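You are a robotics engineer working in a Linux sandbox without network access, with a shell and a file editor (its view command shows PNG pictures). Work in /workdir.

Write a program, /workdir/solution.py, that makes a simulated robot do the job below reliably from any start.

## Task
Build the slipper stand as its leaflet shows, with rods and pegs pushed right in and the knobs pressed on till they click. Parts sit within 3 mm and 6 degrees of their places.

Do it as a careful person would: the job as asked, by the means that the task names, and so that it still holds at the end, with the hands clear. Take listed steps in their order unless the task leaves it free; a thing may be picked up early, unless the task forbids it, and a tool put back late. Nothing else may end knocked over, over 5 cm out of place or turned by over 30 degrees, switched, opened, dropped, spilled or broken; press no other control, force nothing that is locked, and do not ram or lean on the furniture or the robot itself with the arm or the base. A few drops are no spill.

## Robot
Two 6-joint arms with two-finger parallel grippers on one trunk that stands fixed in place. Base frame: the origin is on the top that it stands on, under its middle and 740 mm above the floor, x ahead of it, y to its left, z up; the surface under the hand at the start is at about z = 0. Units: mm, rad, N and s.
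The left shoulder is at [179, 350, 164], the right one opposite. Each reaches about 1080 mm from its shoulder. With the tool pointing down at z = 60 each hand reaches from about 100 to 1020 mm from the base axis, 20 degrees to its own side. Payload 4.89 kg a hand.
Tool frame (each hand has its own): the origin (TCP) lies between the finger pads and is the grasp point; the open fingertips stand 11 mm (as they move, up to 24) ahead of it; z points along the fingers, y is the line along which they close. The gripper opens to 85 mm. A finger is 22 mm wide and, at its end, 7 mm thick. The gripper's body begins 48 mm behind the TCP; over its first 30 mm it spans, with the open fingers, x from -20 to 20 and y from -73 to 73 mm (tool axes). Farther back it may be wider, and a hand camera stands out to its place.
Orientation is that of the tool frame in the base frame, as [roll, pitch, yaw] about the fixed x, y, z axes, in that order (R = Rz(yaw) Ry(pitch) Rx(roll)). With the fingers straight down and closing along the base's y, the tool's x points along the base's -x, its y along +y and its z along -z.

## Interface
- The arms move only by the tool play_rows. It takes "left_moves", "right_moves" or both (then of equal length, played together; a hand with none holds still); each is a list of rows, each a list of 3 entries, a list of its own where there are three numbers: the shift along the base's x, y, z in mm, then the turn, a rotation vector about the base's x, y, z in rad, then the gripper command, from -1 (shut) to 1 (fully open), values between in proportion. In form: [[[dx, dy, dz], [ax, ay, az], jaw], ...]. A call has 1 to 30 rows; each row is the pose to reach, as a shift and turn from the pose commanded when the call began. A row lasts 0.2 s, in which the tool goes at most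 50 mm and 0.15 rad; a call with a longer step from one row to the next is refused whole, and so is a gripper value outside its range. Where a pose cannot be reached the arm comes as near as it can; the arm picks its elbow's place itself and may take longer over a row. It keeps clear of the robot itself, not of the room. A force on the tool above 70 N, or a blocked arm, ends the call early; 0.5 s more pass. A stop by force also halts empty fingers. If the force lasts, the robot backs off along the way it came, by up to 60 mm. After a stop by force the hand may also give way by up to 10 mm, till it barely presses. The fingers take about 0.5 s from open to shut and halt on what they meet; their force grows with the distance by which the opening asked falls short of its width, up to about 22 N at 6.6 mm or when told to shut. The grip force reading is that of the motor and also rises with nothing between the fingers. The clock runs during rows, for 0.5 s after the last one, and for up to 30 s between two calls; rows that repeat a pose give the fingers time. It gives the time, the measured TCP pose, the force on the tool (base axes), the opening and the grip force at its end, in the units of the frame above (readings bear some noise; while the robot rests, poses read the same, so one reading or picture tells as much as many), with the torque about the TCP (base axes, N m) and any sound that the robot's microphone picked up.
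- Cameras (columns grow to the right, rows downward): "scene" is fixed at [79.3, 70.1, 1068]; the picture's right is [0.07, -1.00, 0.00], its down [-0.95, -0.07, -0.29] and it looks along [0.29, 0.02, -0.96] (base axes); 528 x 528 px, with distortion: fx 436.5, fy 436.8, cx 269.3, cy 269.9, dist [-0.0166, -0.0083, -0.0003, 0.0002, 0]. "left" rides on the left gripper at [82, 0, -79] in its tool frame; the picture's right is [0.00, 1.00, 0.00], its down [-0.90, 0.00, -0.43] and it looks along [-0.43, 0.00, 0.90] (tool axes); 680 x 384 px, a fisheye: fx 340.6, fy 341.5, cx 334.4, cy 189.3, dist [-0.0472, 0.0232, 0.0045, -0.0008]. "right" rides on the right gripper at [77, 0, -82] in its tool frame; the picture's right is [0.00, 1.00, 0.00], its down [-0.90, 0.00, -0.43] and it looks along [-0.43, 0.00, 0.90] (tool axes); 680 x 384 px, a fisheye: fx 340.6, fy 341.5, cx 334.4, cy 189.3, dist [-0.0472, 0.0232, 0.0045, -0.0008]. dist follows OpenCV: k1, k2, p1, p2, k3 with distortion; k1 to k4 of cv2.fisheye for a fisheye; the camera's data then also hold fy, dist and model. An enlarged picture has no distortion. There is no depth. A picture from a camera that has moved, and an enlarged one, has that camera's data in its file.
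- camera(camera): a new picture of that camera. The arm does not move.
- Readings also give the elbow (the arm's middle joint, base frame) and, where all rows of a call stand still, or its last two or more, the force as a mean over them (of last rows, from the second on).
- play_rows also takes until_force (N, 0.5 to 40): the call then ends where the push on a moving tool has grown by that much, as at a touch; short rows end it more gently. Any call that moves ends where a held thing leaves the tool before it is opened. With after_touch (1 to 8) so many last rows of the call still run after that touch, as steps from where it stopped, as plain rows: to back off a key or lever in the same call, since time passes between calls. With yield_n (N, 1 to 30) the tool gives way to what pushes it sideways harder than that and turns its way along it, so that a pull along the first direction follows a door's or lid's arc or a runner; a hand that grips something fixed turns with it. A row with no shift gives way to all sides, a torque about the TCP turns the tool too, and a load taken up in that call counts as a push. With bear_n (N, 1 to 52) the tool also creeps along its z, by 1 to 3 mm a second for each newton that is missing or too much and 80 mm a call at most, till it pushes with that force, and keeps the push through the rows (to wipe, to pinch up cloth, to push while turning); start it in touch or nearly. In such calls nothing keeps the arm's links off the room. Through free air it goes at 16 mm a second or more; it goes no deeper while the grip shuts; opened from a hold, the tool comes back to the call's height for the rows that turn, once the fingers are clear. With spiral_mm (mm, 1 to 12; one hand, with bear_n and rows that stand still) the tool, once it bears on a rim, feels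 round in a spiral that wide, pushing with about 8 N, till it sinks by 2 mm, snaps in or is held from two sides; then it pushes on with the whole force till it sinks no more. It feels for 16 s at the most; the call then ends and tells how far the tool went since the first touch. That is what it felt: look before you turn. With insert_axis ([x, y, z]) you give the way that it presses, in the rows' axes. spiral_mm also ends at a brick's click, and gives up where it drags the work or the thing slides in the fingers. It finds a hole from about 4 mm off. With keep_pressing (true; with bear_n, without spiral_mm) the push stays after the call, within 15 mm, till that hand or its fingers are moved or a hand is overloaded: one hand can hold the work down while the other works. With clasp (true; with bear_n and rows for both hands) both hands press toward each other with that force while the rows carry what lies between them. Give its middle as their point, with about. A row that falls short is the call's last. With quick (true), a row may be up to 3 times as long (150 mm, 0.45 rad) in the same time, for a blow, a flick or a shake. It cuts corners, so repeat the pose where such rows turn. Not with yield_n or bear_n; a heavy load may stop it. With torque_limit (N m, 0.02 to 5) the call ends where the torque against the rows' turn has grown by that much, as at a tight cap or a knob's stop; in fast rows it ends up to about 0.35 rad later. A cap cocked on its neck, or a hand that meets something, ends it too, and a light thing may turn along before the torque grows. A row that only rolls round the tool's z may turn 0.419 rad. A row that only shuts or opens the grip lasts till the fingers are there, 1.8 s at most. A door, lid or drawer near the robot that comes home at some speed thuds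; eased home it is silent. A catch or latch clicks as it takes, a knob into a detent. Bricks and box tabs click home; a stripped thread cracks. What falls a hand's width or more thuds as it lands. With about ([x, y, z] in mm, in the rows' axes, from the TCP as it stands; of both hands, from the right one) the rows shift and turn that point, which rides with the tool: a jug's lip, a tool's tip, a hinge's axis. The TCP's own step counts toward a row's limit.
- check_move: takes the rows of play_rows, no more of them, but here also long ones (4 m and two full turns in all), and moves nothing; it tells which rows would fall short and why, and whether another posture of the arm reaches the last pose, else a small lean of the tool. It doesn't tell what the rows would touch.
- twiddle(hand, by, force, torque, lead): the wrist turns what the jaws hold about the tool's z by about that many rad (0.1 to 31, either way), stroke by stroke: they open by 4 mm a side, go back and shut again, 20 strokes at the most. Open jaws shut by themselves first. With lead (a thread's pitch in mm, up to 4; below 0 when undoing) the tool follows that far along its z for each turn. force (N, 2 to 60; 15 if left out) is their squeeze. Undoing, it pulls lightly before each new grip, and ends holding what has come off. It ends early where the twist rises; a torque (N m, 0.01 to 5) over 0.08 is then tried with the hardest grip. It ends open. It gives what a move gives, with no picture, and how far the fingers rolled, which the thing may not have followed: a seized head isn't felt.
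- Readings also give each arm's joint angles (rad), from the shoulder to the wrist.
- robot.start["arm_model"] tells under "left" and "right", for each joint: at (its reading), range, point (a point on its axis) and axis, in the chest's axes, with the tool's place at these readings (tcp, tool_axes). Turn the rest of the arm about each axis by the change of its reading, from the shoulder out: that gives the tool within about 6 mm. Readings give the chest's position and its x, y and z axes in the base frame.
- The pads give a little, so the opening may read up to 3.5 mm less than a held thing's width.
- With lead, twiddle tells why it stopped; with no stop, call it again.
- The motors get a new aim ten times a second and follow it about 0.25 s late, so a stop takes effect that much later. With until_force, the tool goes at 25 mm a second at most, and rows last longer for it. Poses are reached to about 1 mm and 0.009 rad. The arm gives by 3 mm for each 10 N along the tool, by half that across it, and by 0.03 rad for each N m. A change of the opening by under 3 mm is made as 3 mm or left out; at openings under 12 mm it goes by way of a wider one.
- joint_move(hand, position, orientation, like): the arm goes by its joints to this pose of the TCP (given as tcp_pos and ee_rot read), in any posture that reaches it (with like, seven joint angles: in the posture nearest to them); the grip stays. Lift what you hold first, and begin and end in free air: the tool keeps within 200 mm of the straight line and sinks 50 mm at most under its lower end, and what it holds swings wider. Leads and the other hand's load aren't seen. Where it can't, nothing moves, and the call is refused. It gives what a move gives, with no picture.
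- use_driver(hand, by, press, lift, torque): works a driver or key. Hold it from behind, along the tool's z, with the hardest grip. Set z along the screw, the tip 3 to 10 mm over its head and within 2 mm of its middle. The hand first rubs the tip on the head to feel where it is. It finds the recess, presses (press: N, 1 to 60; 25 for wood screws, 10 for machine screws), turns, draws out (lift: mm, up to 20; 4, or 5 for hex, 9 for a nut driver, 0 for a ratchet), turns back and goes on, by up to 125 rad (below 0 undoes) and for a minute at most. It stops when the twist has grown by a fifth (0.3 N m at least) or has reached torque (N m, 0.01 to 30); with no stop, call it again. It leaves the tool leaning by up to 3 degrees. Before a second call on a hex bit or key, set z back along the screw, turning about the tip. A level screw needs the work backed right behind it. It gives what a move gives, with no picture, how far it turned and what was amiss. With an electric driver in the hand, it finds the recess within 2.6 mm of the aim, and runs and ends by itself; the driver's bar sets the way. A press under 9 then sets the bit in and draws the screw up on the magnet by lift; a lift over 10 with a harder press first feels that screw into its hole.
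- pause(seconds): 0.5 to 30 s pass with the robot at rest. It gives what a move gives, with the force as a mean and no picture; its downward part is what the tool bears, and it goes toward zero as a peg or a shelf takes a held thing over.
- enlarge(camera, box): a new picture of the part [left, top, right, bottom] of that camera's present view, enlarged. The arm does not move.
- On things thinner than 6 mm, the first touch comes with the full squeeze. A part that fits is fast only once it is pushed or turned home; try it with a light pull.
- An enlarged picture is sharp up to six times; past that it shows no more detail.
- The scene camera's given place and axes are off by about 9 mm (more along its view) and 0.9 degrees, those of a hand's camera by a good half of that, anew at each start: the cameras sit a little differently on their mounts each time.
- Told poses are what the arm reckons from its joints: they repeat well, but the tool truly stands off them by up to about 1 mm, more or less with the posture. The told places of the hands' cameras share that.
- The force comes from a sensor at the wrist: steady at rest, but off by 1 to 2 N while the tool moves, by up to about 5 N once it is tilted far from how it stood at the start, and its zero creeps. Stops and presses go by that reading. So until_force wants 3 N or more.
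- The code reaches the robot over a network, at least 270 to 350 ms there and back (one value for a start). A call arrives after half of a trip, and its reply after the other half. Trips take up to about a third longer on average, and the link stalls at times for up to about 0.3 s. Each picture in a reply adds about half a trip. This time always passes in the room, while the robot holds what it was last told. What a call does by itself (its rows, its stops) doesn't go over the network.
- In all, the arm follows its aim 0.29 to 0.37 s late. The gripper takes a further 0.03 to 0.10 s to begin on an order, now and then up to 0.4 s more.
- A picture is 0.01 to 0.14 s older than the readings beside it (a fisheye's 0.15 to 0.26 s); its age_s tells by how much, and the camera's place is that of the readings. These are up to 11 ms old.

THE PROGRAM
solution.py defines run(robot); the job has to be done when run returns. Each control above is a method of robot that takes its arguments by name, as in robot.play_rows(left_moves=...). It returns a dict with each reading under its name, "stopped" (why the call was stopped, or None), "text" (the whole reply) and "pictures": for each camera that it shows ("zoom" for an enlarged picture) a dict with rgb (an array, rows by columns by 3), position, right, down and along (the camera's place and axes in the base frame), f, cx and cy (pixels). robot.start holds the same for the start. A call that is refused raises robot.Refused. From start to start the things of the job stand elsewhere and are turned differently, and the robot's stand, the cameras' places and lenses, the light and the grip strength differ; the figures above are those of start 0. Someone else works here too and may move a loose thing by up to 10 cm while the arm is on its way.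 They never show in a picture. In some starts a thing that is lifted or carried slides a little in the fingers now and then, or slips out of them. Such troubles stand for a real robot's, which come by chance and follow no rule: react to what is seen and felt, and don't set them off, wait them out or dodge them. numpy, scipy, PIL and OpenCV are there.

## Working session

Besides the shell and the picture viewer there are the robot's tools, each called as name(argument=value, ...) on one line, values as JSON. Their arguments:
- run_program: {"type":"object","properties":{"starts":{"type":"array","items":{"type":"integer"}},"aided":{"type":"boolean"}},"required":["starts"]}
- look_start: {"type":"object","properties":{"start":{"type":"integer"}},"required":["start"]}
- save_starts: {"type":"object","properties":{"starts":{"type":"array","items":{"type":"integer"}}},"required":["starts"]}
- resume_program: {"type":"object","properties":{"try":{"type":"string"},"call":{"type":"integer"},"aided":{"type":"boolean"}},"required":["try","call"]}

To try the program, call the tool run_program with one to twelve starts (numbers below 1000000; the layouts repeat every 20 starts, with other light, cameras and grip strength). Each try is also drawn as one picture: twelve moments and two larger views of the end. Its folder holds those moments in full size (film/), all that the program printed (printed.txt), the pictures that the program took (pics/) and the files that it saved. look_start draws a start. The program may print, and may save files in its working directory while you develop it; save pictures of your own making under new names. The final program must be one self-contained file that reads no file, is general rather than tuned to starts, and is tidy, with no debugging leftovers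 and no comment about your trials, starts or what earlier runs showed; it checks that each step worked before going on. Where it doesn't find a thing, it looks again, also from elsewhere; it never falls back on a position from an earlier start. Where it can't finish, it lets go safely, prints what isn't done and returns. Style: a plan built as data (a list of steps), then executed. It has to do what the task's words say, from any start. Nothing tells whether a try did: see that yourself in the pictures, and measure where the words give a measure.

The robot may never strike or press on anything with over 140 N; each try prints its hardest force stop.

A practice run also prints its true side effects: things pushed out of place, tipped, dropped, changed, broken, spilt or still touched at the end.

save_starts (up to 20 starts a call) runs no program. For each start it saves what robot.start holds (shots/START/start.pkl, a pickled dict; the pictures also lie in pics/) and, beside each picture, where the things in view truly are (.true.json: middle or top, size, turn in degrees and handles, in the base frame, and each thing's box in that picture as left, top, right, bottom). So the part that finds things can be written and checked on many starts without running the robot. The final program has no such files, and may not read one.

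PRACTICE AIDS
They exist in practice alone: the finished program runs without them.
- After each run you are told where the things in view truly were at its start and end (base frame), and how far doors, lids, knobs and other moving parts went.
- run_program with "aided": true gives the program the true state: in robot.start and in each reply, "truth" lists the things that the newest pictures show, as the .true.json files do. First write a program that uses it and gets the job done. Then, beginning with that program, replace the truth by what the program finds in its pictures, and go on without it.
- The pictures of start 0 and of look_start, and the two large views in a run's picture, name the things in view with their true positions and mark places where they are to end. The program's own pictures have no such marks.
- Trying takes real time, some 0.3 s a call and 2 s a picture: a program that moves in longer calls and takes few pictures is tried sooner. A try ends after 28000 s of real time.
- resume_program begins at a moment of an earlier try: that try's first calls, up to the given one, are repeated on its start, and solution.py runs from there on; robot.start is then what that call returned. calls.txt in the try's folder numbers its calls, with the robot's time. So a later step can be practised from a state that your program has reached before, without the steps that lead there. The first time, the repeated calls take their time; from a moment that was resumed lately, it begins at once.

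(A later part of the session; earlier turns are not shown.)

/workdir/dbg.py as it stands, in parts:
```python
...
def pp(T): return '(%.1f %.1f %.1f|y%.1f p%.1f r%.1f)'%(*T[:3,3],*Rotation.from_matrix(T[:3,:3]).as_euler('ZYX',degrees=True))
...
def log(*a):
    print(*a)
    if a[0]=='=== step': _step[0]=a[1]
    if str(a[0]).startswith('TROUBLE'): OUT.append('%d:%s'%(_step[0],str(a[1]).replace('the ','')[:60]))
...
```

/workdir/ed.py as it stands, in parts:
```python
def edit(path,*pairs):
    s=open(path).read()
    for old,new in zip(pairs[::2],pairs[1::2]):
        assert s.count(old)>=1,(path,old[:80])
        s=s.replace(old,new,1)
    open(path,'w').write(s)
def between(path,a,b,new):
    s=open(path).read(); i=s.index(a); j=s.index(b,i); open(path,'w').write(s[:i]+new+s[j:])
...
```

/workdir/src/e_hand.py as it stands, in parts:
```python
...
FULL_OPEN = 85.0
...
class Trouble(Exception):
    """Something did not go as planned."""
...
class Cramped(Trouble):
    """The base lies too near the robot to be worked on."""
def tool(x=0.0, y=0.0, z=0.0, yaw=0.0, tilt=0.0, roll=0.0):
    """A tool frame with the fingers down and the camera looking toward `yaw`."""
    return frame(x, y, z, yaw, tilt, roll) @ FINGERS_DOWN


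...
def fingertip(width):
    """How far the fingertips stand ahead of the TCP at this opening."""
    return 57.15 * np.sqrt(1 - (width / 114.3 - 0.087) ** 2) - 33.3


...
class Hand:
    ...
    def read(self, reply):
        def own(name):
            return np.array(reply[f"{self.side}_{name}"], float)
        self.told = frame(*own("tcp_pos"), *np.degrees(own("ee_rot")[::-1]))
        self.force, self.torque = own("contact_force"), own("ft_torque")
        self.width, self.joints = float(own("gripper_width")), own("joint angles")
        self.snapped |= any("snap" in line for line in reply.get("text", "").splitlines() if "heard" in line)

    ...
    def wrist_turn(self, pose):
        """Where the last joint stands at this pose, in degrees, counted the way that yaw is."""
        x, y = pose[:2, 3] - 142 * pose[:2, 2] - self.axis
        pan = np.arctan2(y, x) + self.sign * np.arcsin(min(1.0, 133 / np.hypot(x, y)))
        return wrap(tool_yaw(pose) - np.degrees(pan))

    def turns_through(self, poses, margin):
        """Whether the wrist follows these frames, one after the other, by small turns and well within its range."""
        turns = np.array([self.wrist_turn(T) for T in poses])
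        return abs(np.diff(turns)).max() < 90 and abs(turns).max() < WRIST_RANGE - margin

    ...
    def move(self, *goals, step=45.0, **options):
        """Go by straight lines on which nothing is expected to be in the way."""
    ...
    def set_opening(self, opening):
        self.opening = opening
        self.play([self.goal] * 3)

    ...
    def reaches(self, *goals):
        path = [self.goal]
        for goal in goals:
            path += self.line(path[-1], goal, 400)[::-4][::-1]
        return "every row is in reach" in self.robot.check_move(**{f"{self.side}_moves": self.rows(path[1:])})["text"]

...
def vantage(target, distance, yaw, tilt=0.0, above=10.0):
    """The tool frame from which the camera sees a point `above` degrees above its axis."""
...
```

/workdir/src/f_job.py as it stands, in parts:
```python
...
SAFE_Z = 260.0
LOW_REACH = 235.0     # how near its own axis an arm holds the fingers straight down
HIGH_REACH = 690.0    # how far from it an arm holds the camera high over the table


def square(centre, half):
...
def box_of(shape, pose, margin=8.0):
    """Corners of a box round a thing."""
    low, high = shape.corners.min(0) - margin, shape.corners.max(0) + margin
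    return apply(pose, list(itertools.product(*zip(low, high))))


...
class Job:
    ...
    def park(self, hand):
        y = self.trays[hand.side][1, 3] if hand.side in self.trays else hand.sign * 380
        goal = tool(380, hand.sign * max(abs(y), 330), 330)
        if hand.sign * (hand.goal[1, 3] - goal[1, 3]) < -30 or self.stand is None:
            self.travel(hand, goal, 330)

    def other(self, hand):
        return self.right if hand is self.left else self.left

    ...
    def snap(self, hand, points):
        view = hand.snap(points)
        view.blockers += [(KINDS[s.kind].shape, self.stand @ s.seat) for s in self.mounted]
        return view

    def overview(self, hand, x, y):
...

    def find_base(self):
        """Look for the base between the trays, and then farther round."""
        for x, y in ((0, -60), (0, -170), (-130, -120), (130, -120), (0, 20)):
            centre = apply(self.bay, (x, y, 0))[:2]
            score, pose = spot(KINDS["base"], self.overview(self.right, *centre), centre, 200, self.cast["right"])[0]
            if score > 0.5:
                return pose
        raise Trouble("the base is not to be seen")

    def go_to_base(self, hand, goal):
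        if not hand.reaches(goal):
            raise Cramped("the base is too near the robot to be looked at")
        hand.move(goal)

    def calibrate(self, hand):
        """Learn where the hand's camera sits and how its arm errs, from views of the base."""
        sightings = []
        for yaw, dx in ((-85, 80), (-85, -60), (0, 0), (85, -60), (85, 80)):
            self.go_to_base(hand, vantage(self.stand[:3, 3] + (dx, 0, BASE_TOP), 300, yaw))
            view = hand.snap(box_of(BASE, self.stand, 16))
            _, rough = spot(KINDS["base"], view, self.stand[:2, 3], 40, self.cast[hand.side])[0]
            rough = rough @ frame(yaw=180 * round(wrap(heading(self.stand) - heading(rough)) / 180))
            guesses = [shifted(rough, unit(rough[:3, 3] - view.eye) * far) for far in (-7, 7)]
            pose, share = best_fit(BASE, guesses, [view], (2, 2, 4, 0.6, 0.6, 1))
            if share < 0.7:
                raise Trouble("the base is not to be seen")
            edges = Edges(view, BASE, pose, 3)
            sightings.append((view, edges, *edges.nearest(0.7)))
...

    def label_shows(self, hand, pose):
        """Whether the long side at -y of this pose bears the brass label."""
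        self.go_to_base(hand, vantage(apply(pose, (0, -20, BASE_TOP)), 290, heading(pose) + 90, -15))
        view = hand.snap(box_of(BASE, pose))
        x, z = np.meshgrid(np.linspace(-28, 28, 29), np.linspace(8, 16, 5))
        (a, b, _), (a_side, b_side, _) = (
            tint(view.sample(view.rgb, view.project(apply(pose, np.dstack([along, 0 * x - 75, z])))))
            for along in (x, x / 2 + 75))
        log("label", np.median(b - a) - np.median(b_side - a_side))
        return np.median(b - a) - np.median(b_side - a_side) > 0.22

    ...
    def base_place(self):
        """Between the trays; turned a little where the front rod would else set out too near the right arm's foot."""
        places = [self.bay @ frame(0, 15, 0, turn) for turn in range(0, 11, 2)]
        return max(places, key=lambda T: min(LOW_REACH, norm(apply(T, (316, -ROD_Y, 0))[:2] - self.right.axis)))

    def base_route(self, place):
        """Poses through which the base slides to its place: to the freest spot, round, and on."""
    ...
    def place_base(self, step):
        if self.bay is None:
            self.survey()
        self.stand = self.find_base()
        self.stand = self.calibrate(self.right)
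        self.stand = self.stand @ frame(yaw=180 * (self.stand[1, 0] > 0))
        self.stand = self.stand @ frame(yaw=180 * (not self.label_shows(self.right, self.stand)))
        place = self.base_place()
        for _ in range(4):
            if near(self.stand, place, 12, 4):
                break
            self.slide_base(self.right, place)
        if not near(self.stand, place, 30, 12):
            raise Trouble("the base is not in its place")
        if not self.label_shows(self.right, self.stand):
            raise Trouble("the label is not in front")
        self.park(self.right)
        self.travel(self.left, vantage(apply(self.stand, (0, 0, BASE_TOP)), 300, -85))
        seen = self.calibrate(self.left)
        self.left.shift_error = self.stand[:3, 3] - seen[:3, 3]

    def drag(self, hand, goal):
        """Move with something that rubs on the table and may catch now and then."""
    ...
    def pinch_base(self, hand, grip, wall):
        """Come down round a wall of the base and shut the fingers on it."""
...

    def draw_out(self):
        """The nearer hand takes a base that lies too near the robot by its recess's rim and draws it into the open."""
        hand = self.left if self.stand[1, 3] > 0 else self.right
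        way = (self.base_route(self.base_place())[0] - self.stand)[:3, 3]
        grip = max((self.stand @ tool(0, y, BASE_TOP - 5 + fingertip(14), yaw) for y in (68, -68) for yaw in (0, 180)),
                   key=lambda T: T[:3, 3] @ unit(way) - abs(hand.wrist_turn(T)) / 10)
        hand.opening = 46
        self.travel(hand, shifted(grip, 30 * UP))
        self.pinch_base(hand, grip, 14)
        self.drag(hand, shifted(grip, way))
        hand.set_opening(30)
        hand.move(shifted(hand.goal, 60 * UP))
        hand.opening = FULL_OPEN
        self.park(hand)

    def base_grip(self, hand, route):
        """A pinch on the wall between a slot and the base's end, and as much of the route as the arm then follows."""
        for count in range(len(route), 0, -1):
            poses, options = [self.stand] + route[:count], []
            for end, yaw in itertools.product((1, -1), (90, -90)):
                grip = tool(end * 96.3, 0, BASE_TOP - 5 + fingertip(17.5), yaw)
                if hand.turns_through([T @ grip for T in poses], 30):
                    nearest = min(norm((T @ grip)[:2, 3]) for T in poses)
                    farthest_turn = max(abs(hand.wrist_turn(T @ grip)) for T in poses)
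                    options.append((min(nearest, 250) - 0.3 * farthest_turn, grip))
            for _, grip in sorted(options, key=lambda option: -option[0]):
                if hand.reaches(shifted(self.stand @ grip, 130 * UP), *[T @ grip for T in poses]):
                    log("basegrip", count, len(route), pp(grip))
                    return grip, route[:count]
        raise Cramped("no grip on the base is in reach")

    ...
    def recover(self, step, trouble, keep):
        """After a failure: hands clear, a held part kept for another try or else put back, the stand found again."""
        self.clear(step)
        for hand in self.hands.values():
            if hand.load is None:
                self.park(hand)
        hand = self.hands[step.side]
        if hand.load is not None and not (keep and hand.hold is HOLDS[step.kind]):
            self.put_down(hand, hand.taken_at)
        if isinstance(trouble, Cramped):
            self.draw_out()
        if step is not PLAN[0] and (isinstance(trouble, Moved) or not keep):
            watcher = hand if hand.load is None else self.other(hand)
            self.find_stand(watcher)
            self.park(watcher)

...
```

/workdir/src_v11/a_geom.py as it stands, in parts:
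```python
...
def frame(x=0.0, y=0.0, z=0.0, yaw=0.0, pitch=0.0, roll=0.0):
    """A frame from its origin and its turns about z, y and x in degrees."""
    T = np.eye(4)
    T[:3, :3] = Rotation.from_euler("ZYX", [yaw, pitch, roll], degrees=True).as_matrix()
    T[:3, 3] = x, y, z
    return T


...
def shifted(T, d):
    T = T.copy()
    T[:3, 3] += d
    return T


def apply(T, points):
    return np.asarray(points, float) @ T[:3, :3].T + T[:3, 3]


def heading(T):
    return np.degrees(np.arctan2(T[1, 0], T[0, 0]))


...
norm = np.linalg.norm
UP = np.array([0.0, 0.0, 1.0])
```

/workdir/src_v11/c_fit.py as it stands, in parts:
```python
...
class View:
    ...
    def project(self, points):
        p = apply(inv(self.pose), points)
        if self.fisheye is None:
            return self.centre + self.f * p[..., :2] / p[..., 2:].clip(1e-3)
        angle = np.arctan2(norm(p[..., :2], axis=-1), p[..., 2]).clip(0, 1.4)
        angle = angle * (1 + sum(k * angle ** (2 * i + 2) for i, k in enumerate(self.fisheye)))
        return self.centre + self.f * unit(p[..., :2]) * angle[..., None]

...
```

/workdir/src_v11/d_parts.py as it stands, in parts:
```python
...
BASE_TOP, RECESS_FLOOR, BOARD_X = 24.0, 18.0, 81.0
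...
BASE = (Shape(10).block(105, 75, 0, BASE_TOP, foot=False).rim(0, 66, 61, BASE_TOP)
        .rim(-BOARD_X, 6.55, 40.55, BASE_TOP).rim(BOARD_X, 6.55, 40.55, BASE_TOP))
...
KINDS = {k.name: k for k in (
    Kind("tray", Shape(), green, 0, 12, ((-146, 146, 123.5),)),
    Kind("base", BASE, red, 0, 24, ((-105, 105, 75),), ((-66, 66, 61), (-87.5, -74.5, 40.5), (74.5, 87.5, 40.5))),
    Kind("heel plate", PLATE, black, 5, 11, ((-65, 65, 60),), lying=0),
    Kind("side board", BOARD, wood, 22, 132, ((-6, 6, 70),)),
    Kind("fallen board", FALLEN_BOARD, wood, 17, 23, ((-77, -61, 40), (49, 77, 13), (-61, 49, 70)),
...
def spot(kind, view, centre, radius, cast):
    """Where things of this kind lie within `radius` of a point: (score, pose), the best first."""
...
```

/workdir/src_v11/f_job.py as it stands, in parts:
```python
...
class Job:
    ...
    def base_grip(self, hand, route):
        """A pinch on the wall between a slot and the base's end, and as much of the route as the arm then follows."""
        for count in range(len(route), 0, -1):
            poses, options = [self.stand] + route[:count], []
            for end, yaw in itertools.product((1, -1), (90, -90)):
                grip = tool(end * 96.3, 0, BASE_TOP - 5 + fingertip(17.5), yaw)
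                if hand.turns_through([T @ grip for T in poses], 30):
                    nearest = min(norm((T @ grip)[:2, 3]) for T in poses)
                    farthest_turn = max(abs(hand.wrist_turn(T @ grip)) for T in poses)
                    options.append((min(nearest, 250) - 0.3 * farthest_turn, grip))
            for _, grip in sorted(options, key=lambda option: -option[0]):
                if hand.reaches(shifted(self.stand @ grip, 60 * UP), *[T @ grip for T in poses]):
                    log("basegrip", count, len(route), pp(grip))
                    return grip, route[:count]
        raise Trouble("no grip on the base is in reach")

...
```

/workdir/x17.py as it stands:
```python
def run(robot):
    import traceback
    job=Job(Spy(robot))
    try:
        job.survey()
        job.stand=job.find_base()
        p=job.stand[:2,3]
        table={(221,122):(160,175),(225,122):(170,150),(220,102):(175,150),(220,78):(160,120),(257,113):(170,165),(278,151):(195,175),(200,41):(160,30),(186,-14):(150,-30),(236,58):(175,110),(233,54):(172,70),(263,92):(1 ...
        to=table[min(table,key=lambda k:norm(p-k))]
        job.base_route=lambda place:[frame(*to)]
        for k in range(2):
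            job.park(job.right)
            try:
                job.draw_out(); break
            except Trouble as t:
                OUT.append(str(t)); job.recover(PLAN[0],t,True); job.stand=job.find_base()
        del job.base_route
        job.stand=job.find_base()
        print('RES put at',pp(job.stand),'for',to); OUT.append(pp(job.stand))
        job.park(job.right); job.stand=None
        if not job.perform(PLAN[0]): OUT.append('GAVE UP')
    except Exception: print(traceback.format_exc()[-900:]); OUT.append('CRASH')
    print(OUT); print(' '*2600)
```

```bash
cd /workdir; grep -v '^ *$' runs/082_start9/printed.txt | sed -n '/RES put/,$p' | cut -c1-330 | head -120
```

```text
RES put at (171.0 145.8 0.0|y136.2 p0.0 r0.0) for (170, 150)
   #23 r n11  [379.4, -330.0, 330.0] F [-0.5, 0.1, -0.3] M [-0.03, -0.09, -0.01] w 85.1 
=== step 0 base, label to the front
   #24 r n11  [307.1, 107.8, 421.9] F [0.5, -0.7, 0.3] M [0.05, 0.06, -0.02] w 85.1 
   #27 r n13  [250.6, 148.6, 232.0] F [-0.2, -0.2, -0.2] M [0.02, -0.02, 0.01] w 85.1 
   fit001 BASE (169.9 148.7 6.2|y136.8 p-0.2 r0.0) 0.97
   fit002 BASE (169.9 148.7 6.1|y136.8 p-0.2 r0.1) 0.98
   #30 r n4  [110.7, 148.5, 231.9] F [-0.1, 0.1, -0.8] M [-0.06, -0.01, 0.01] w 85.1 
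   fit003 BASE (170.3 149.1 4.6|y136.8 p-0.3 r0.3) 0.78
   fit004 BASE (170.3 149.0 4.4|y136.9 p-0.3 r0.3) 0.77
base, label to the front: the base is too near the robot to be looked at
TROUBLE the base is too near the robot to be looked at
   #35 r n16  [379.5, -330.2, 330.1] F [-0.2, 0.5, -0.4] M [-0.1, -0.03, 0.01] w 85.1 
pivot [268.87  97.39] 27.038264029869143 131.30358989612176
   #36 l n12  [216.7, 196.2, 73.3] F [-0.3, -0.1, 0.0] M [-0.01, -0.08, 0.01] w 46.5 
   #37 l n1  [216.1, 195.9, 53.0] F [0.6, 0.6, 0.3] M [-0.08, 0.07, 0.01] w 46.5 
   #38 l n4 {'until_force': 6} [216.8, 196.0, 43.0] F [0.6, 0.2, -0.2] M [-0.03, 0.07, 0.0] w 46.5 
   #39 l n3  [216.8, 196.0, 42.9] F [0.6, 0.1, -0.3] M [-0.01, 0.06, 0.0] w 0.0 
base, label to the front: the base is not between the fingers
TROUBLE in recovery the base is not between the fingers
=== step 0 base, label to the front
   #40 r n11  [307.0, 107.3, 421.9] F [0.3, -0.6, -0.6] M [0.06, 0.06, 0.02] w 85.1 
base, label to the front: the base is too near the robot to be looked at
TROUBLE the base is too near the robot to be looked at
   #45 l n3  [216.8, 196.0, 42.9] F [0.5, -0.2, -0.3] M [0.03, 0.05, -0.01] w 8.1 
   #46 l n9 {'until_force': 15} [216.3, 196.0, 92.7] F [0.4, 0.1, -0.7] M [-0.03, 0.04, -0.02] w 8.1 
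   #47 l n20 {'until_force': 15} [216.3, 196.6, 211.7] F [0.5, -0.2, -0.6] M [0.03, 0.06, -0.01] w 8.1 
   #48 l n3 {'until_force': 15} [216.4, 196.5, 230.2] F [0.5, -0.4, -0.4] M [0.07, 0.07, -0.01] w 8.1 
   #49 l n10  [380.1, 421.9, 330.0] F [0.5, -0.1, -0.5] M [0.02, 0.05, -0.02] w 8.1 
   #50 r n11  [379.3, -330.0, 329.5] F [-0.1, -0.4, -0.2] M [0.04, -0.03, 0.0] w 85.1 
pivot [269.   107.39] 27.05 133.04974698604428
   #51 l n13  [147.7, 200.9, 73.5] F [0.0, -0.4, 0.1] M [0.03, 0.01, 0.0] w 46.0 
   #52 l n1  [147.6, 201.3, 53.0] F [0.3, -0.1, -0.1] M [0.02, 0.04, -0.02] w 46.0 
   #53 l n4 {'until_force': 6} [148.1, 201.2, 42.7] F [-0.2, 0.2, -0.1] M [-0.05, -0.05, -0.01] w 46.0 
   #54 l n3  [148.9, 201.5, 43.2] F [2.5, 2.8, -0.2] M [-0.08, -0.33, 0.12] w 14.0 
   #55 l n15 {'until_force': 25} [156.4, 198.8, 42.3] F [7.0, 0.4, 0.1] M [0.01, 0.17, 0.12] w 14.0 stopped in row 2 (left hand): TOUCH
settle False [ 0.03  0.13 -0.51]
   #57 l n14 {'until_force': 25} [173.6, 194.9, 42.3] F [1.7, 0.0, 0.0] M [0.22, 0.22, -0.13] w 14.0 stops so far: 1, the hardest at 70 N / stopped in row 3 (left hand): the force on the tool passed its limit at 70 N (the readings are from after the stop); the commanded pose is now the measured one
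settle False [ 0.16  0.62 -0.05]
   #59 l n13 {'until_force': 25} [181.2, 193.2, 42.3] F [-0.3, 1.4, 0.2] M [-0.18, -0.05, 0.05] w 14.0 stops so far: 2, the hardest at 70 N / stopped in row 2 (left hand): the force on the tool passed its limit at 70 N (the readings are from after the stop); the commanded pose is now the measured one
settle False [ 0.09  0.33 -0.03]
   #61 l n12 {'until_force': 25} [184.9, 192.7, 42.5] F [2.2, 1.1, -0.1] M [0.05, 0.14, 0.13] w 14.0 stops so far: 3, the hardest at 70 N / stopped in row 2 (left hand): the force on the tool passed its limit at 70 N (the readings are from after the stop); the commanded pose is now the measured one
settle False [0.13 0.47 0.19]
base, label to the front: the base does not slide
TROUBLE in recovery the base does not slide
=== step 0 base, label to the front
   #63 r n11  [306.7, 107.0, 422.4] F [-0.3, -0.6, -0.9] M [0.08, -0.04, -0.02] w 85.1 stops so far: 3, the hardest at 70 N
base, label to the front: the base is too near the robot to be looked at
TROUBLE the base is too near the robot to be looked at
   #68 l n3  [185.0, 192.7, 42.5] F [1.1, -0.3, -0.1] M [0.05, 0.15, -0.01] w 22.1 stops so far: 3, the hardest at 70 N
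   #69 l n9 {'until_force': 15} [185.8, 192.5, 92.6] F [0.2, 0.6, -0.2] M [-0.07, 0.02, -0.01] w 22.1 stops so far: 3, the hardest at 70 N
   #70 l n20 {'until_force': 15} [185.9, 192.6, 211.7] F [0.3, 0.3, -0.9] M [-0.03, 0.04, 0.0] w 22.1 stops so far: 3, the hardest at 70 N
   #71 l n3 {'until_force': 15} [185.6, 192.5, 229.3] F [-0.1, 0.3, -0.7] M [-0.03, -0.02, -0.01] w 22.1 stops so far: 3, the hardest at 70 N
   #72 l n10  [380.2, 422.3, 329.5] F [-0.5, -0.5, -0.7] M [0.08, -0.08, -0.03] w 22.1 stops so far: 3, the hardest at 70 N
   #73 r n11  [379.0, -329.9, 329.5] F [0.4, 0.4, -0.2] M [-0.07, 0.06, 0.01] w 85.1 stops so far: 3, the hardest at 70 N
pivot [269.   107.39] 27.05 134.79590407596675
   #74 l n12  [179.7, 191.1, 73.1] F [0.4, 0.0, 0.3] M [0.0, 0.03, 0.02] w 46.0 stops so far: 3, the hardest at 70 N
   #75 l n1  [179.8, 191.6, 53.1] F [0.2, 0.3, -0.1] M [-0.05, 0.02, 0.0] w 46.0 stops so far: 3, the hardest at 70 N
   #76 l n4 {'until_force': 6} [179.2, 191.7, 43.2] F [0.4, 0.3, 0.2] M [-0.03, 0.04, 0.0] w 46.0 stops so far: 3, the hardest at 70 N
   #77 l n3  [180.6, 192.7, 43.8] F [5.1, 5.0, 1.7] M [0.25, -0.07, -0.24] w 14.0 stops so far: 3, the hardest at 70 N
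   #78 l n12 {'until_force': 25} [184.8, 190.2, 43.3] F [6.1, 0.8, -0.4] M [0.09, 0.16, 0.07] w 14.0 stops so far: 3, the hardest at 70 N / stopped in row 2 (left hand): TOUCH
settle False [0.04 0.17 0.49]
   #80 l n12 {'until_force': 25} [195.7, 188.0, 42.4] F [-2.8, 3.6, 8.6] M [0.24, 0.24, -0.07] w 14.0 stops so far: 4, the hardest at 70 N / stopped in row 3 (left hand): the force on the tool passed its limit at 70 N (the readings are from after the stop); the commanded pose is now the measured one
settle False [ 0.17  0.64 -0.86]
   #82 l n11 {'until_force': 25} [205.1, 185.8, 42.2] F [-9.0, 5.7, 14.8] M [0.21, 0.37, 0.07] w 14.0 stops so far: 4, the hardest at 70 N / stopped in row 2 (left hand): TOUCH
settle False [ 0.09  0.32 -0.23]
   #84 l n10 {'until_force': 25} [211.5, 184.4, 42.5] F [2.5, -1.7, -2.3] M [0.05, -0.17, 0.03] w 14.0 stops so far: 6, the hardest at 70 N / stopped in row 2 (left hand): the force on the tool passed its limit at 70 N (the readings are from after the stop); the commanded pose is now the measured one
settle False [0.09 0.33 0.27]
base, label to the front: the base does not slide
TROUBLE in recovery the base does not slide
=== step 0 base, label to the front
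   #86 r n11  [306.5, 107.8, 421.3] F [-0.3, -0.8, 0.1] M [0.06, -0.03, -0.03] w 85.1 stops so far: 6, the hardest at 70 N
base, label to the front: the base is too near the robot to be looked at
TROUBLE the base is too near the robot to be looked at
   #91 l n3  [211.4, 184.5, 42.5] F [0.2, 0.0, -0.7] M [0.01, 0.03, 0.0] w 22.1 stops so far: 6, the hardest at 70 N
   #92 l n9 {'until_force': 15} [212.2, 184.0, 92.7] F [-0.4, 0.0, -0.6] M [0.0, -0.06, -0.02] w 22.1 stops so far: 6, the hardest at 70 N
   #93 l n20 {'until_force': 15} [212.5, 183.9, 211.6] F [-0.2, -0.2, -0.6] M [0.03, -0.04, -0.02] w 22.1 stops so far: 6, the hardest at 70 N
   #94 l n3 {'until_force': 15} [212.7, 183.7, 230.1] F [0.2, -0.2, -1.1] M [0.03, 0.03, -0.01] w 22.1 stops so far: 6, the hardest at 70 N
   #95 l n10  [379.5, 422.0, 330.1] F [0.1, -0.5, -0.5] M [0.09, 0.0, -0.02] w 22.1 stops so far: 6, the hardest at 70 N
   #96 r n11  [378.7, -330.0, 329.0] F [-0.1, 0.6, 0.2] M [-0.1, -0.02, 0.0] w 85.1 stops so far: 6, the hardest at 70 N
pivot [269.   107.39] 27.048954702677147 136.54206116588932
   #97 l n12  [206.1, 181.8, 73.0] F [0.5, 0.4, 0.5] M [-0.06, 0.06, -0.02] w 46.0 stops so far: 6, the hardest at 70 N
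   #98 l n1  [206.7, 181.5, 53.0] F [0.0, -0.5, -0.1] M [0.06, -0.02, 0.0] w 46.0 stops so far: 6, the hardest at 70 N
   #99 l n4 {'until_force': 6} [207.1, 181.5, 43.1] F [0.0, 0.0, 0.0] M [0.0, -0.01, -0.01] w 46.0 stops so far: 6, the hardest at 70 N
   #100 l n3  [208.3, 182.8, 43.9] F [2.7, 2.3, 3.1] M [0.12, -0.1, -0.05] w 14.0 stops so far: 6, the hardest at 70 N
   #101 l n10 {'until_force': 25} [216.4, 180.1, 42.4] F [6.4, -0.9, 0.1] M [0.17, 0.04, 0.24] w 14.0 stops so far: 6, the hardest at 70 N / stopped in row 2 (left hand): TOUCH
settle False [ 0.14  0.55 -0.41]
   #103 l n9 {'until_force': 25} [219.8, 179.5, 42.5] F [6.1, -0.2, -0.4] M [-0.09, -0.21, 0.06] w 14.0 stops so far: 6, the hardest at 70 N / stopped in row 2 (left hand): TOUCH
settle False [0.07 0.26 0.09]
   #105 l n9 {'until_force': 25} [233.1, 176.5, 42.3] F [2.9, 1.8, -0.6] M [0.04, -0.04, 0.14] w 14.0 stops so far: 7, the hardest at 70 N / stopped in row 3 (left hand): the force on the tool passed its limit at 70 N (the readings are from after the stop); the commanded pose is now the measured one
settle False [ 0.12  0.45 -0.24]
   #107 l n8 {'until_force': 25} [246.9, 173.2, 42.5] F [0.9, -0.2, 0.9] M [0.16, 0.09, -0.04] w 14.0 stops so far: 8, the hardest at 70 N / stopped in row 3 (left hand): the force on the tool passed its limit at 70 N (the readings are from after the stop); the commanded pose is now the measured one
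settle False [0.1  0.37 0.12]
base, label to the front: the base does not slide
TROUBLE in recovery the base does not slide
=== step 0 base, label to the front
   #109 r n11  [306.3, 107.5, 421.8] F [0.0, -0.7, -0.8] M [0.07, 0.04, -0.01] w 85.1 stops so far: 8, the hardest at 70 N
base, label to the front: the base is too near the robot to be looked at
TROUBLE the base is too near the robot to be looked at
   #114 l n3  [246.7, 173.2, 42.5] F [0.0, 0.0, -1.0] M [0.0, -0.01, -0.01] w 22.1 stops so far: 8, the hardest at 70 N
   #115 l n9 {'until_force': 15} [247.5, 173.0, 92.2] F [0.4, -0.1, -1.1] M [0.01, 0.05, -0.01] w 22.1 stops so far: 8, the hardest at 70 N
   #116 l n20 {'until_force': 15} [247.3, 173.0, 212.4] F [0.7, 0.2, -0.7] M [-0.03, 0.11, -0.01] w 22.1 stops so far: 8, the hardest at 70 N
   #117 l n3 {'until_force': 15} [247.4, 173.0, 230.5] F [0.7, -0.2, -0.3] M [0.02, 0.12, -0.03] w 22.1 stops so far: 8, the hardest at 70 N
   #118 l n10  [267.2, 205.1, 328.0] F [-1.4, -1.9, 0.8] M [0.08, -0.06, -0.03] w 22.1 the left wrist leant on something, up to 70 N / hardest press of base, trunk or arm so far: 62 N / stops so far: 9, the hardest at 94 N / stopped in row 6 (right hand): the force on the tool passed its limit at 94 N (the readings are from afte
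base, label to the front: the left hand was stopped: stopped in row 6 (right hand): the force on the tool passed its limit at 94 N (the readings are from after the stop) (hand on the other arm); the commanded pose is now the measured one
TROUBLE in recovery the left hand was stopped: stopped in row 6 (right hand): the force on the tool passed its limit at 94 N (the readings are from after the stop) (hand on the other arm); the commanded pose is now the measured one
=== step 0 base, label to the front
   #119 r n1  [316.3, 124.9, 427.9] F [0.0, -0.2, -0.6] M [0.09, -0.05, -0.04] w 85.1 hardest press of base, trunk or arm so far: 62 N / stops so far: 9, the hardest at 94 N
base, label to the front: the base is too near the robot to be looked at
TROUBLE the base is too near the robot to be looked at
settle False [-4.7 -6.5 -0.1]
   #125 l n8  [278.0, 219.7, 332.8] F [-2.6, -1.9, -1.5] M [0.17, -0.23, -0.1] w 22.1 the left wrist leant on something, up to 119 N / hardest press of base, trunk or arm so far: 101 N / stops so far: 10, the hardest at 142 N / stopped in row 4 (left hand): the force on the tool passed its limit at 142 N (the readings are from a
base, label to the front: the left hand was stopped: stopped in row 4 (left hand): the force on the tool passed its limit at 142 N (the readings are from after the stop) (hand on the other arm); the commanded pose is now the measured one
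TROUBLE in recovery the left hand was stopped: stopped in row 4 (left hand): the force on the tool passed its limit at 142 N (the readings are from after the stop) (hand on the other arm); the commanded pose is now the measured one
['(171.0 145.8 0.0|y136.2 p0.0 r0.0)', '0:base is too near robot to be looked at', '0:base is not between fingers', '0:base is too near robot to be looked at', '0:base does not slide', '0:base is too near robot to be looked at', '0:base does not slide', '0:base is too near robot to be looked at', '0:base does not slide', '0:base
```

View /workdir/runs/082_start9/film.png

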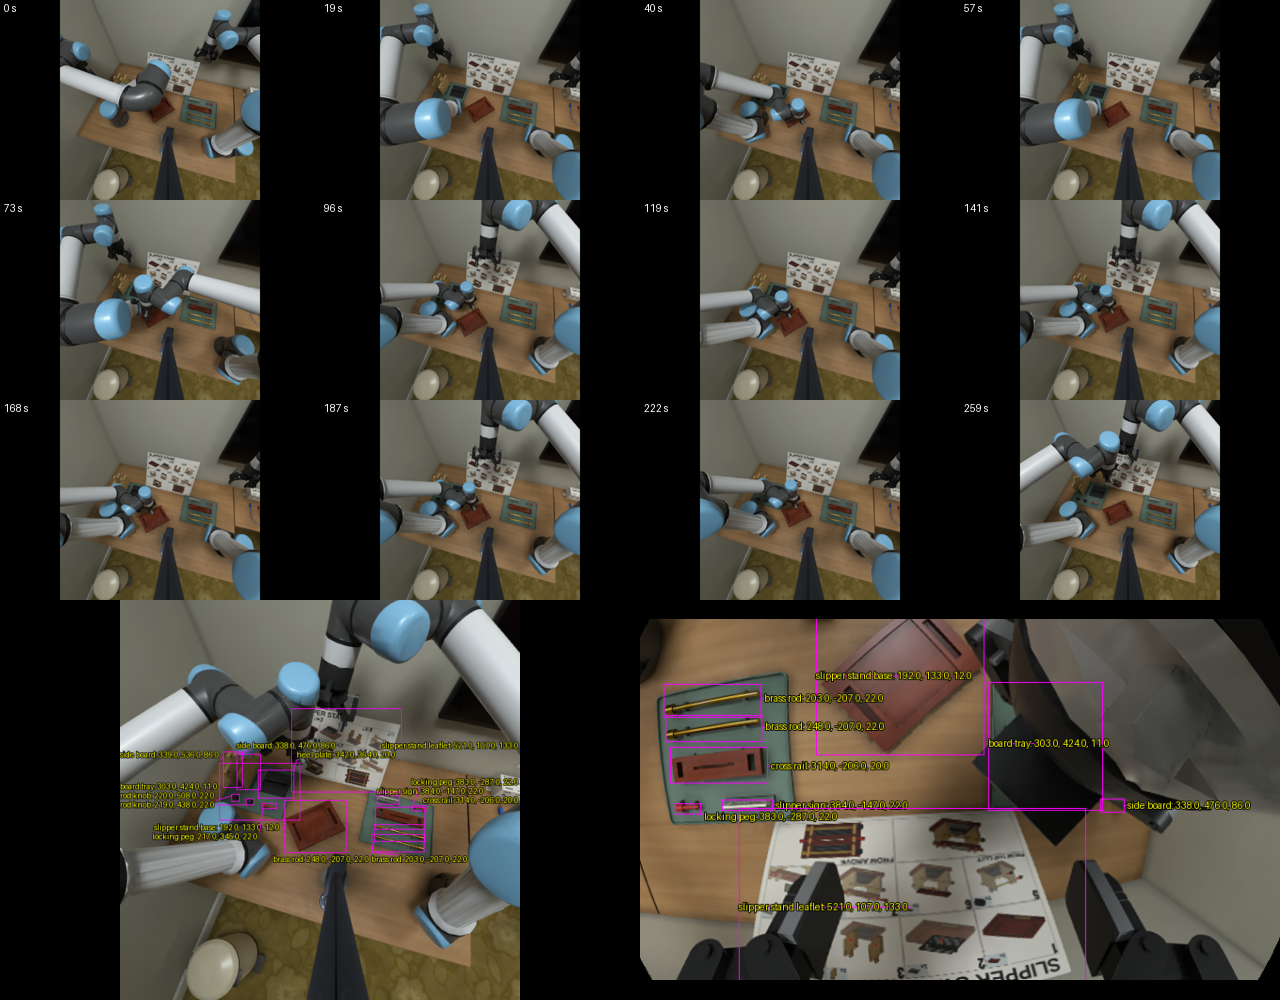

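```bash
cd /workdir; grep -v '^ *$' runs/082_start19/printed.txt | sed -n '/RES put/,$p' | cut -c1-230 | head -24; ls runs/082_start19/pics | head -20; cat v.py | head -30
```

```text
RES put at (198.0 170.8 0.0|y146.7 p0.0 r0.0) for (195, 175)
   #23 r n11  [379.5, -330.0, 330.1] F [-0.3, 0.6, 0.2] M [-0.09, -0.06, -0.01] w 85.0 
=== step 0 base, label to the front
   #24 r n11  [332.4, 120.7, 422.2] F [-0.4, 0.3, 0.1] M [-0.04, -0.07, -0.01] w 85.0 
   #27 r n13  [277.2, 173.9, 232.2] F [-0.1, 0.4, 0.3] M [-0.04, -0.02, -0.01] w 85.0 
   fit001 BASE (204.0 170.6 4.3|y147.2 p-0.4 r-0.6) 0.98
   fit002 BASE (204.0 170.6 4.3|y147.2 p-0.4 r-0.7) 0.98
   #30 r n4  [137.6, 173.2, 231.6] F [-0.1, 0.4, 0.6] M [-0.05, 0.01, -0.01] w 85.0 
   fit003 BASE (204.0 170.7 4.2|y147.2 p-0.3 r-0.5) 0.65
   fit004 BASE (204.5 170.2 3.5|y147.1 p-0.5 r-0.3) 0.65
base, label to the front: the base is not to be seen
TROUBLE the base is not to be seen
   #34 r n16  [380.0, -329.4, 329.4] F [-0.3, 0.4, 0.2] M [-0.05, -0.05, -0.01] w 85.0 
=== step 0 base, label to the front
   #35 r n11  [332.1, 121.0, 421.4] F [-0.4, 0.3, -0.2] M [-0.03, -0.06, -0.01] w 85.0 
   #38 r n13  [279.8, 176.1, 231.7] F [0.1, 0.4, 0.4] M [-0.06, -0.01, 0.0] w 85.0 
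   fit005 BASE (204.0 170.6 4.2|y147.2 p-0.3 r-0.7) 0.98
   fit006 BASE (203.9 170.5 4.2|y147.2 p-0.3 r-0.7) 0.97
   #41 r n4  [139.6, 176.1, 231.7] F [0.1, 0.4, 0.5] M [-0.04, 0.0, 0.0] w 85.0 
   fit007 BASE (204.1 170.8 4.0|y147.2 p-0.2 r-0.6) 0.65
   fit008 BASE (205.7 168.4 0.5|y147.2 p-0.5 r-0.3) 0.51
base, label to the front: the base is not to be seen
TROUBLE the base is not to be seen
   #45 r n16  [380.0, -329.8, 329.9] F [0.2, 0.5, 0.2] M [-0.05, 0.02, -0.02] w 85.0 
000_left.json
000_left.png
000_right.json
000_right.png
000_scene.json
000_scene.png
005_zoom.json
005_zoom.png
009_zoom.json
009_zoom.png
013_zoom.json
013_zoom.png
029_zoom.json
029_zoom.png
033_zoom.json
033_zoom.png
037_zoom.json
037_zoom.png
041_zoom.json
041_zoom.png
exec(open('/workdir/dev.py').read())
def load_fit(run,n):
    d=pickle.load(open(sorted(glob.glob(f'/workdir/runs/{run}/fit{int(n):03d}.pkl'))[0],'rb'))
    vs=[]
    for x in d['views']:
        v=View.__new__(View); v.rgb=cv2.imdecode(x['jpg'],1); v.pose=x['pose']; v.f=x['f']; v.centre=x['centre']; v.fisheye=None
        v.blockers=[]
        for sol,T in x['blockers']:
            s=Shape(); s.solids=sol; v.blockers.append((s,T))
        v.tones=cv2.GaussianBlur(v.rgb.astype(np.float32),(0,0),1.0)+25; vs.append(v)
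    d['views']=vs; return d
def bright(im,g=0.6): return (255*(im/255.)**g).astype(np.uint8)
if __name__=='__main__':
    ims=[]
    for a in sys.argv[3:]:
        raw=a.endswith('r'); a=a.rstrip('r'); n,_,k=a.partition('.')
        d=load_fit(sys.argv[1],n); v=d['views'][int(k or -1)]
        im=bright(np.ascontiguousarray(v.rgb[:,:,::-1]),0.7)
        if not raw: im=overlay(v,globals()[d['name']] if d['name'] in globals() else BASE,d['pose'],im)
        cv2.putText(im,a,(5,25),0,0.8,(0,255,0),2); ims.append(im)
    size=int(sys.argv[2]); sheet(ims,min(len(ims),1400//size),size=size)
```

```bash
cd /workdir; python v.py 082_start19 450 1 3 3r
```

```text
(no output)
```

View /tmp/m.png

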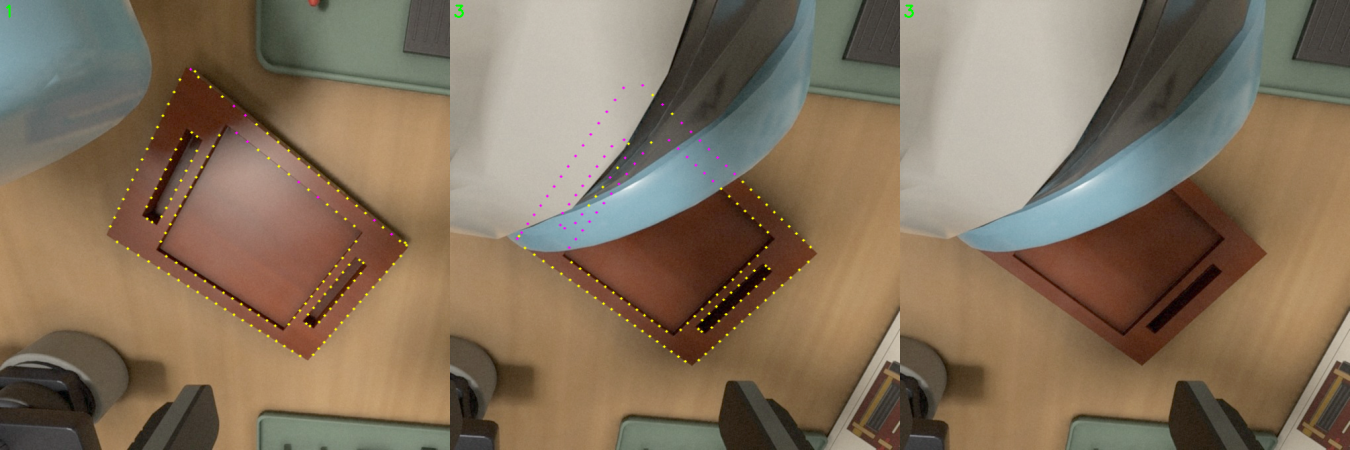

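```bash
cd /workdir; cp src_v11/e_hand.py src/e_hand.py; python - <<'EOF'
from ed import *
between(J,'    def find_base(self):','    def calibrate(self','''    def find_base(self):
        """Look for the base between the trays, and then farther round."""
        self.park(self.left)
        for x, y in ((0, -60), (0, -170), (-130, -120), (130, -120), (0, 20)):
            centre = apply(self.bay, (x, y, 0))[:2]
            score, pose = spot(KINDS["base"], self.overview(self.right, *centre), centre, 200, self.cast["right"])[0]
            if score > 0.5:
                return pose @ frame(yaw=180 * (pose[1, 0] > 0))
        raise Trouble("the base is not to be seen")

    def base_views(self):
        return [vantage(self.stand[:3, 3] + (x, 0, BASE_TOP), 300, yaw)
                for yaw, x in ((-85, 80), (-85, -60), (0, 0), (85, -60), (85, 80))]

    def label_view(self):
        return vantage(apply(self.stand, (0, -20, BASE_TOP)), 290, heading(self.stand) + 90, -15)

''')
edit(J,'''        for yaw, dx in ((-85, 80), (-85, -60), (0, 0), (85, -60), (85, 80)):
            self.go_to_base(hand, vantage(self.stand[:3, 3] + (dx, 0, BASE_TOP), 300, yaw))
''','''        for goal in self.base_views():
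            hand.move(goal)
''',
'''    def label_shows(self, hand, pose):
        """Whether the long side at -y of this pose bears the brass label."""
        self.go_to_base(hand, vantage(apply(pose, (0, -20, BASE_TOP)), 290, heading(pose) + 90, -15))
        view = hand.snap(box_of(BASE, pose))
''','''    def label_shows(self, hand):
        """Whether the base's long side at -y bears the brass label."""
        hand.move(self.label_view())
        view = hand.snap(box_of(BASE, self.stand))
''',
'view.project(apply(pose, np.dstack([along, 0 * x - 75, z])))','view.project(apply(self.stand, np.dstack([along, 0 * x - 75, z])))',
'''        self.stand = self.find_base()
        self.stand = self.calibrate(self.right)
        self.stand = self.stand @ frame(yaw=180 * (self.stand[1, 0] > 0))
        self.stand = self.stand @ frame(yaw=180 * (not self.label_shows(self.right, self.stand)))
''','''        self.stand = self.find_base()
        if self.cramped():
            self.draw_out()
            self.stand = self.find_base()
            if self.cramped():
                raise Trouble("the base lies too near the robot")
        self.stand = self.calibrate(self.right)
        self.stand = self.stand @ frame(yaw=180 * (not self.label_shows(self.right)))
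''',
'self.label_shows(self.right, self.stand)','self.label_shows(self.right)',
'raise Cramped("no grip','raise Trouble("no grip',
'''        if isinstance(trouble, Cramped):
            self.draw_out()
''','')
between(J,'    def draw_out(self):','    def base_grip(self','''    def cramped(self):
        """Whether the base lies so near the robot that the right hand cannot get round it."""
        return (norm(self.stand[:2, 3] - self.left.axis) < SHOULDER_ROOM
                or not self.right.reaches(*self.base_views(), self.label_view()))

    def draw_out(self):
        """The nearer hand takes the base by the rim of its recess and draws it into the open."""
        hand = self.left if self.stand[1, 3] > 0 else self.right
        self.park(self.other(hand))
        way = (self.base_route(self.base_place())[0] - self.stand)[:3, 3]
        grips = [self.stand @ tool(0, y, BASE_TOP - 3.5 + fingertip(14), yaw) for y in (68, -68) for yaw in (0, 180)]
        grips = [T for T in grips
                 if hand.turns_through([T, shifted(T, way)], 10) and hand.reaches(shifted(T, 130 * UP), T)]
        if not grips:
            raise Trouble("no grip on the base is in reach")
        grip = max(grips, key=lambda T: norm(T[:2, 3] - hand.axis) + T[0, 3] - abs(hand.wrist_turn(T)) / 10)
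        log("draw", pp(grip), way, len(grips))
        hand.opening = 46
        hand.move(shifted(grip, 130 * UP))
        self.pinch_base(hand, grip, 14)
        self.drag(hand, shifted(grip, way))
        hand.set_opening(30)
        hand.move(shifted(hand.goal, 60 * UP))
        hand.opening = FULL_OPEN
        self.park(hand)

''')
edit(J,'''HIGH_REACH = 690.0    # how far from it an arm holds the camera high over the table
''','''HIGH_REACH = 690.0    # how far from it an arm holds the camera high over the table
SHOULDER_ROOM = 325.0    # how far from it the base has to lie for the other hand to look at it from all sides
''')
s=open(J).read()
s=s.replace('LOW_REACH = 235.0     #','LOW_REACH = 235.0        #').replace('HIGH_REACH = 690.0    #','HIGH_REACH = 690.0       #')
open(J,'w').write(s)
EOF
diff src_v11/f_job.py src/f_job.py; sed -i 's/print(OUT); print(/print("RES",OUT); print(/' x17.py; X=x17.py ./mk.sh 0 0 3
```

```text
5,6c5,7
< LOW_REACH = 235.0     # how near its own axis an arm holds the fingers straight down
< HIGH_REACH = 690.0    # how far from it an arm holds the camera high over the table
---
> LOW_REACH = 235.0        # how near its own axis an arm holds the fingers straight down
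> HIGH_REACH = 690.0       # how far from it an arm holds the camera high over the table
> SHOULDER_ROOM = 325.0    # how far from it the base has to lie for the other hand to look at it from all sides
148a150
>         self.park(self.left)
153c155
<                 return pose
---
>                 return pose @ frame(yaw=180 * (pose[1, 0] > 0))
155a158,164
>     def base_views(self):
>         return [vantage(self.stand[:3, 3] + (x, 0, BASE_TOP), 300, yaw)
>                 for yaw, x in ((-85, 80), (-85, -60), (0, 0), (85, -60), (85, 80))]
> 
>     def label_view(self):
>         return vantage(apply(self.stand, (0, -20, BASE_TOP)), 290, heading(self.stand) + 90, -15)
> 
159,160c168,169
<         for yaw, dx, dy in ((-85, 80, 0), (-85, -60, 0), (0, 0, 0), (85, -60, 0), (85, 80, 0)):
<             hand.move(vantage(self.stand[:3, 3] + (dx, dy, BASE_TOP), 300, yaw))
---
>         for goal in self.base_views():
>             hand.move(goal)
182c191
<         misses(solution.x)
---
>         agree = np.sqrt(np.mean(misses(solution.x) ** 2)) < 0.5
183a193,195
>         if not agree:
>             hand.mount_error, hand.lean_error = np.eye(4), np.zeros(3)
>             raise Moved("the views of the base do not agree")
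186,189c198,201
<     def label_shows(self, hand, pose):
<         """Whether the long side at -y of this pose bears the brass label."""
<         hand.move(vantage(apply(pose, (0, -20, BASE_TOP)), 290, heading(pose) + 90, -15))
<         view = hand.snap(box_of(BASE, pose))
---
>     def label_shows(self, hand):
>         """Whether the base's long side at -y bears the brass label."""
>         hand.move(self.label_view())
>         view = hand.snap(box_of(BASE, self.stand))
192c204
<             tint(view.sample(view.rgb, view.project(apply(pose, np.dstack([along, 0 * x - 75, z])))))
---
>             tint(view.sample(view.rgb, view.project(apply(self.stand, np.dstack([along, 0 * x - 75, z])))))
248a261,265
>         if self.cramped():
>             self.draw_out()
>             self.stand = self.find_base()
>             if self.cramped():
>                 raise Trouble("the base lies too near the robot")
250,251c267
<         self.stand = self.stand @ frame(yaw=180 * (self.stand[1, 0] > 0))
<         self.stand = self.stand @ frame(yaw=180 * (not self.label_shows(self.right, self.stand)))
---
>         self.stand = self.stand @ frame(yaw=180 * (not self.label_shows(self.right)))
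259c275
<         if not self.label_shows(self.right, self.stand):
---
>         if not self.label_shows(self.right):
274a291,325
>     def pinch_base(self, hand, grip, wall):
>         """Come down round a wall of the base and shut the fingers on it."""
>         hand.move(shifted(grip, 10 * UP))
>         if hand.feel(-10 * UP, 6) and hand.pose[2, 3] > grip[2, 3] + 2:
>             raise Trouble("the fingers do not get round the base's wall")
>         hand.set_opening(0)
>         if abs(hand.width - wall + 1) > 4:
>             raise Trouble("the base is not between the fingers")
> 
>     def cramped(self):
>         """Whether the base lies so near the robot that the right hand cannot get round it."""
>         return (norm(self.stand[:2, 3] - self.left.axis) < SHOULDER_ROOM
>                 or not self.right.reaches(*self.base_views(), self.label_view()))
> 
>     def draw_out(self):
>         """The nearer hand takes the base by the rim of its recess and draws it into the open."""
>         hand = self.left if self.stand[1, 3] > 0 else self.right
>         self.park(self.other(hand))
>         way = (self.base_route(self.base_place())[0] - self.stand)[:3, 3]
>         grips = [self.stand @ tool(0, y, BASE_TOP - 3.5 + fingertip(14), yaw) for y in (68, -68) for yaw in (0, 180)]
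>         grips = [T for T in grips
>                  if hand.turns_through([T, shifted(T, way)], 10) and hand.reaches(shifted(T, 130 * UP), T)]
>         if not grips:
>             raise Trouble("no grip on the base is in reach")
>         grip = max(grips, key=lambda T: norm(T[:2, 3] - hand.axis) + T[0, 3] - abs(hand.wrist_turn(T)) / 10)
>         log("draw", pp(grip), way, len(grips))
>         hand.opening = 46
>         hand.move(shifted(grip, 130 * UP))
>         self.pinch_base(hand, grip, 14)
>         self.drag(hand, shifted(grip, way))
>         hand.set_opening(30)
>         hand.move(shifted(hand.goal, 60 * UP))
>         hand.opening = FULL_OPEN
>         self.park(hand)
> 
286c337
<                 if hand.reaches(shifted(self.stand @ grip, 60 * UP), *[T @ grip for T in poses]):
---
>                 if hand.reaches(shifted(self.stand @ grip, 130 * UP), *[T @ grip for T in poses]):
298,303c349
<         hand.move(shifted(self.stand @ grip, 10 * UP))
<         if hand.feel(-10 * UP, 6) and hand.pose[2, 3] > grip[2, 3] + 2:
<             raise Trouble("the finger missed the base's slot")
<         hand.set_opening(0)
<         if abs(hand.width - 16.5) > 4:
<             raise Trouble("the base is not between the fingers")
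---
>         self.pinch_base(hand, self.stand @ grip, 17.5)
```

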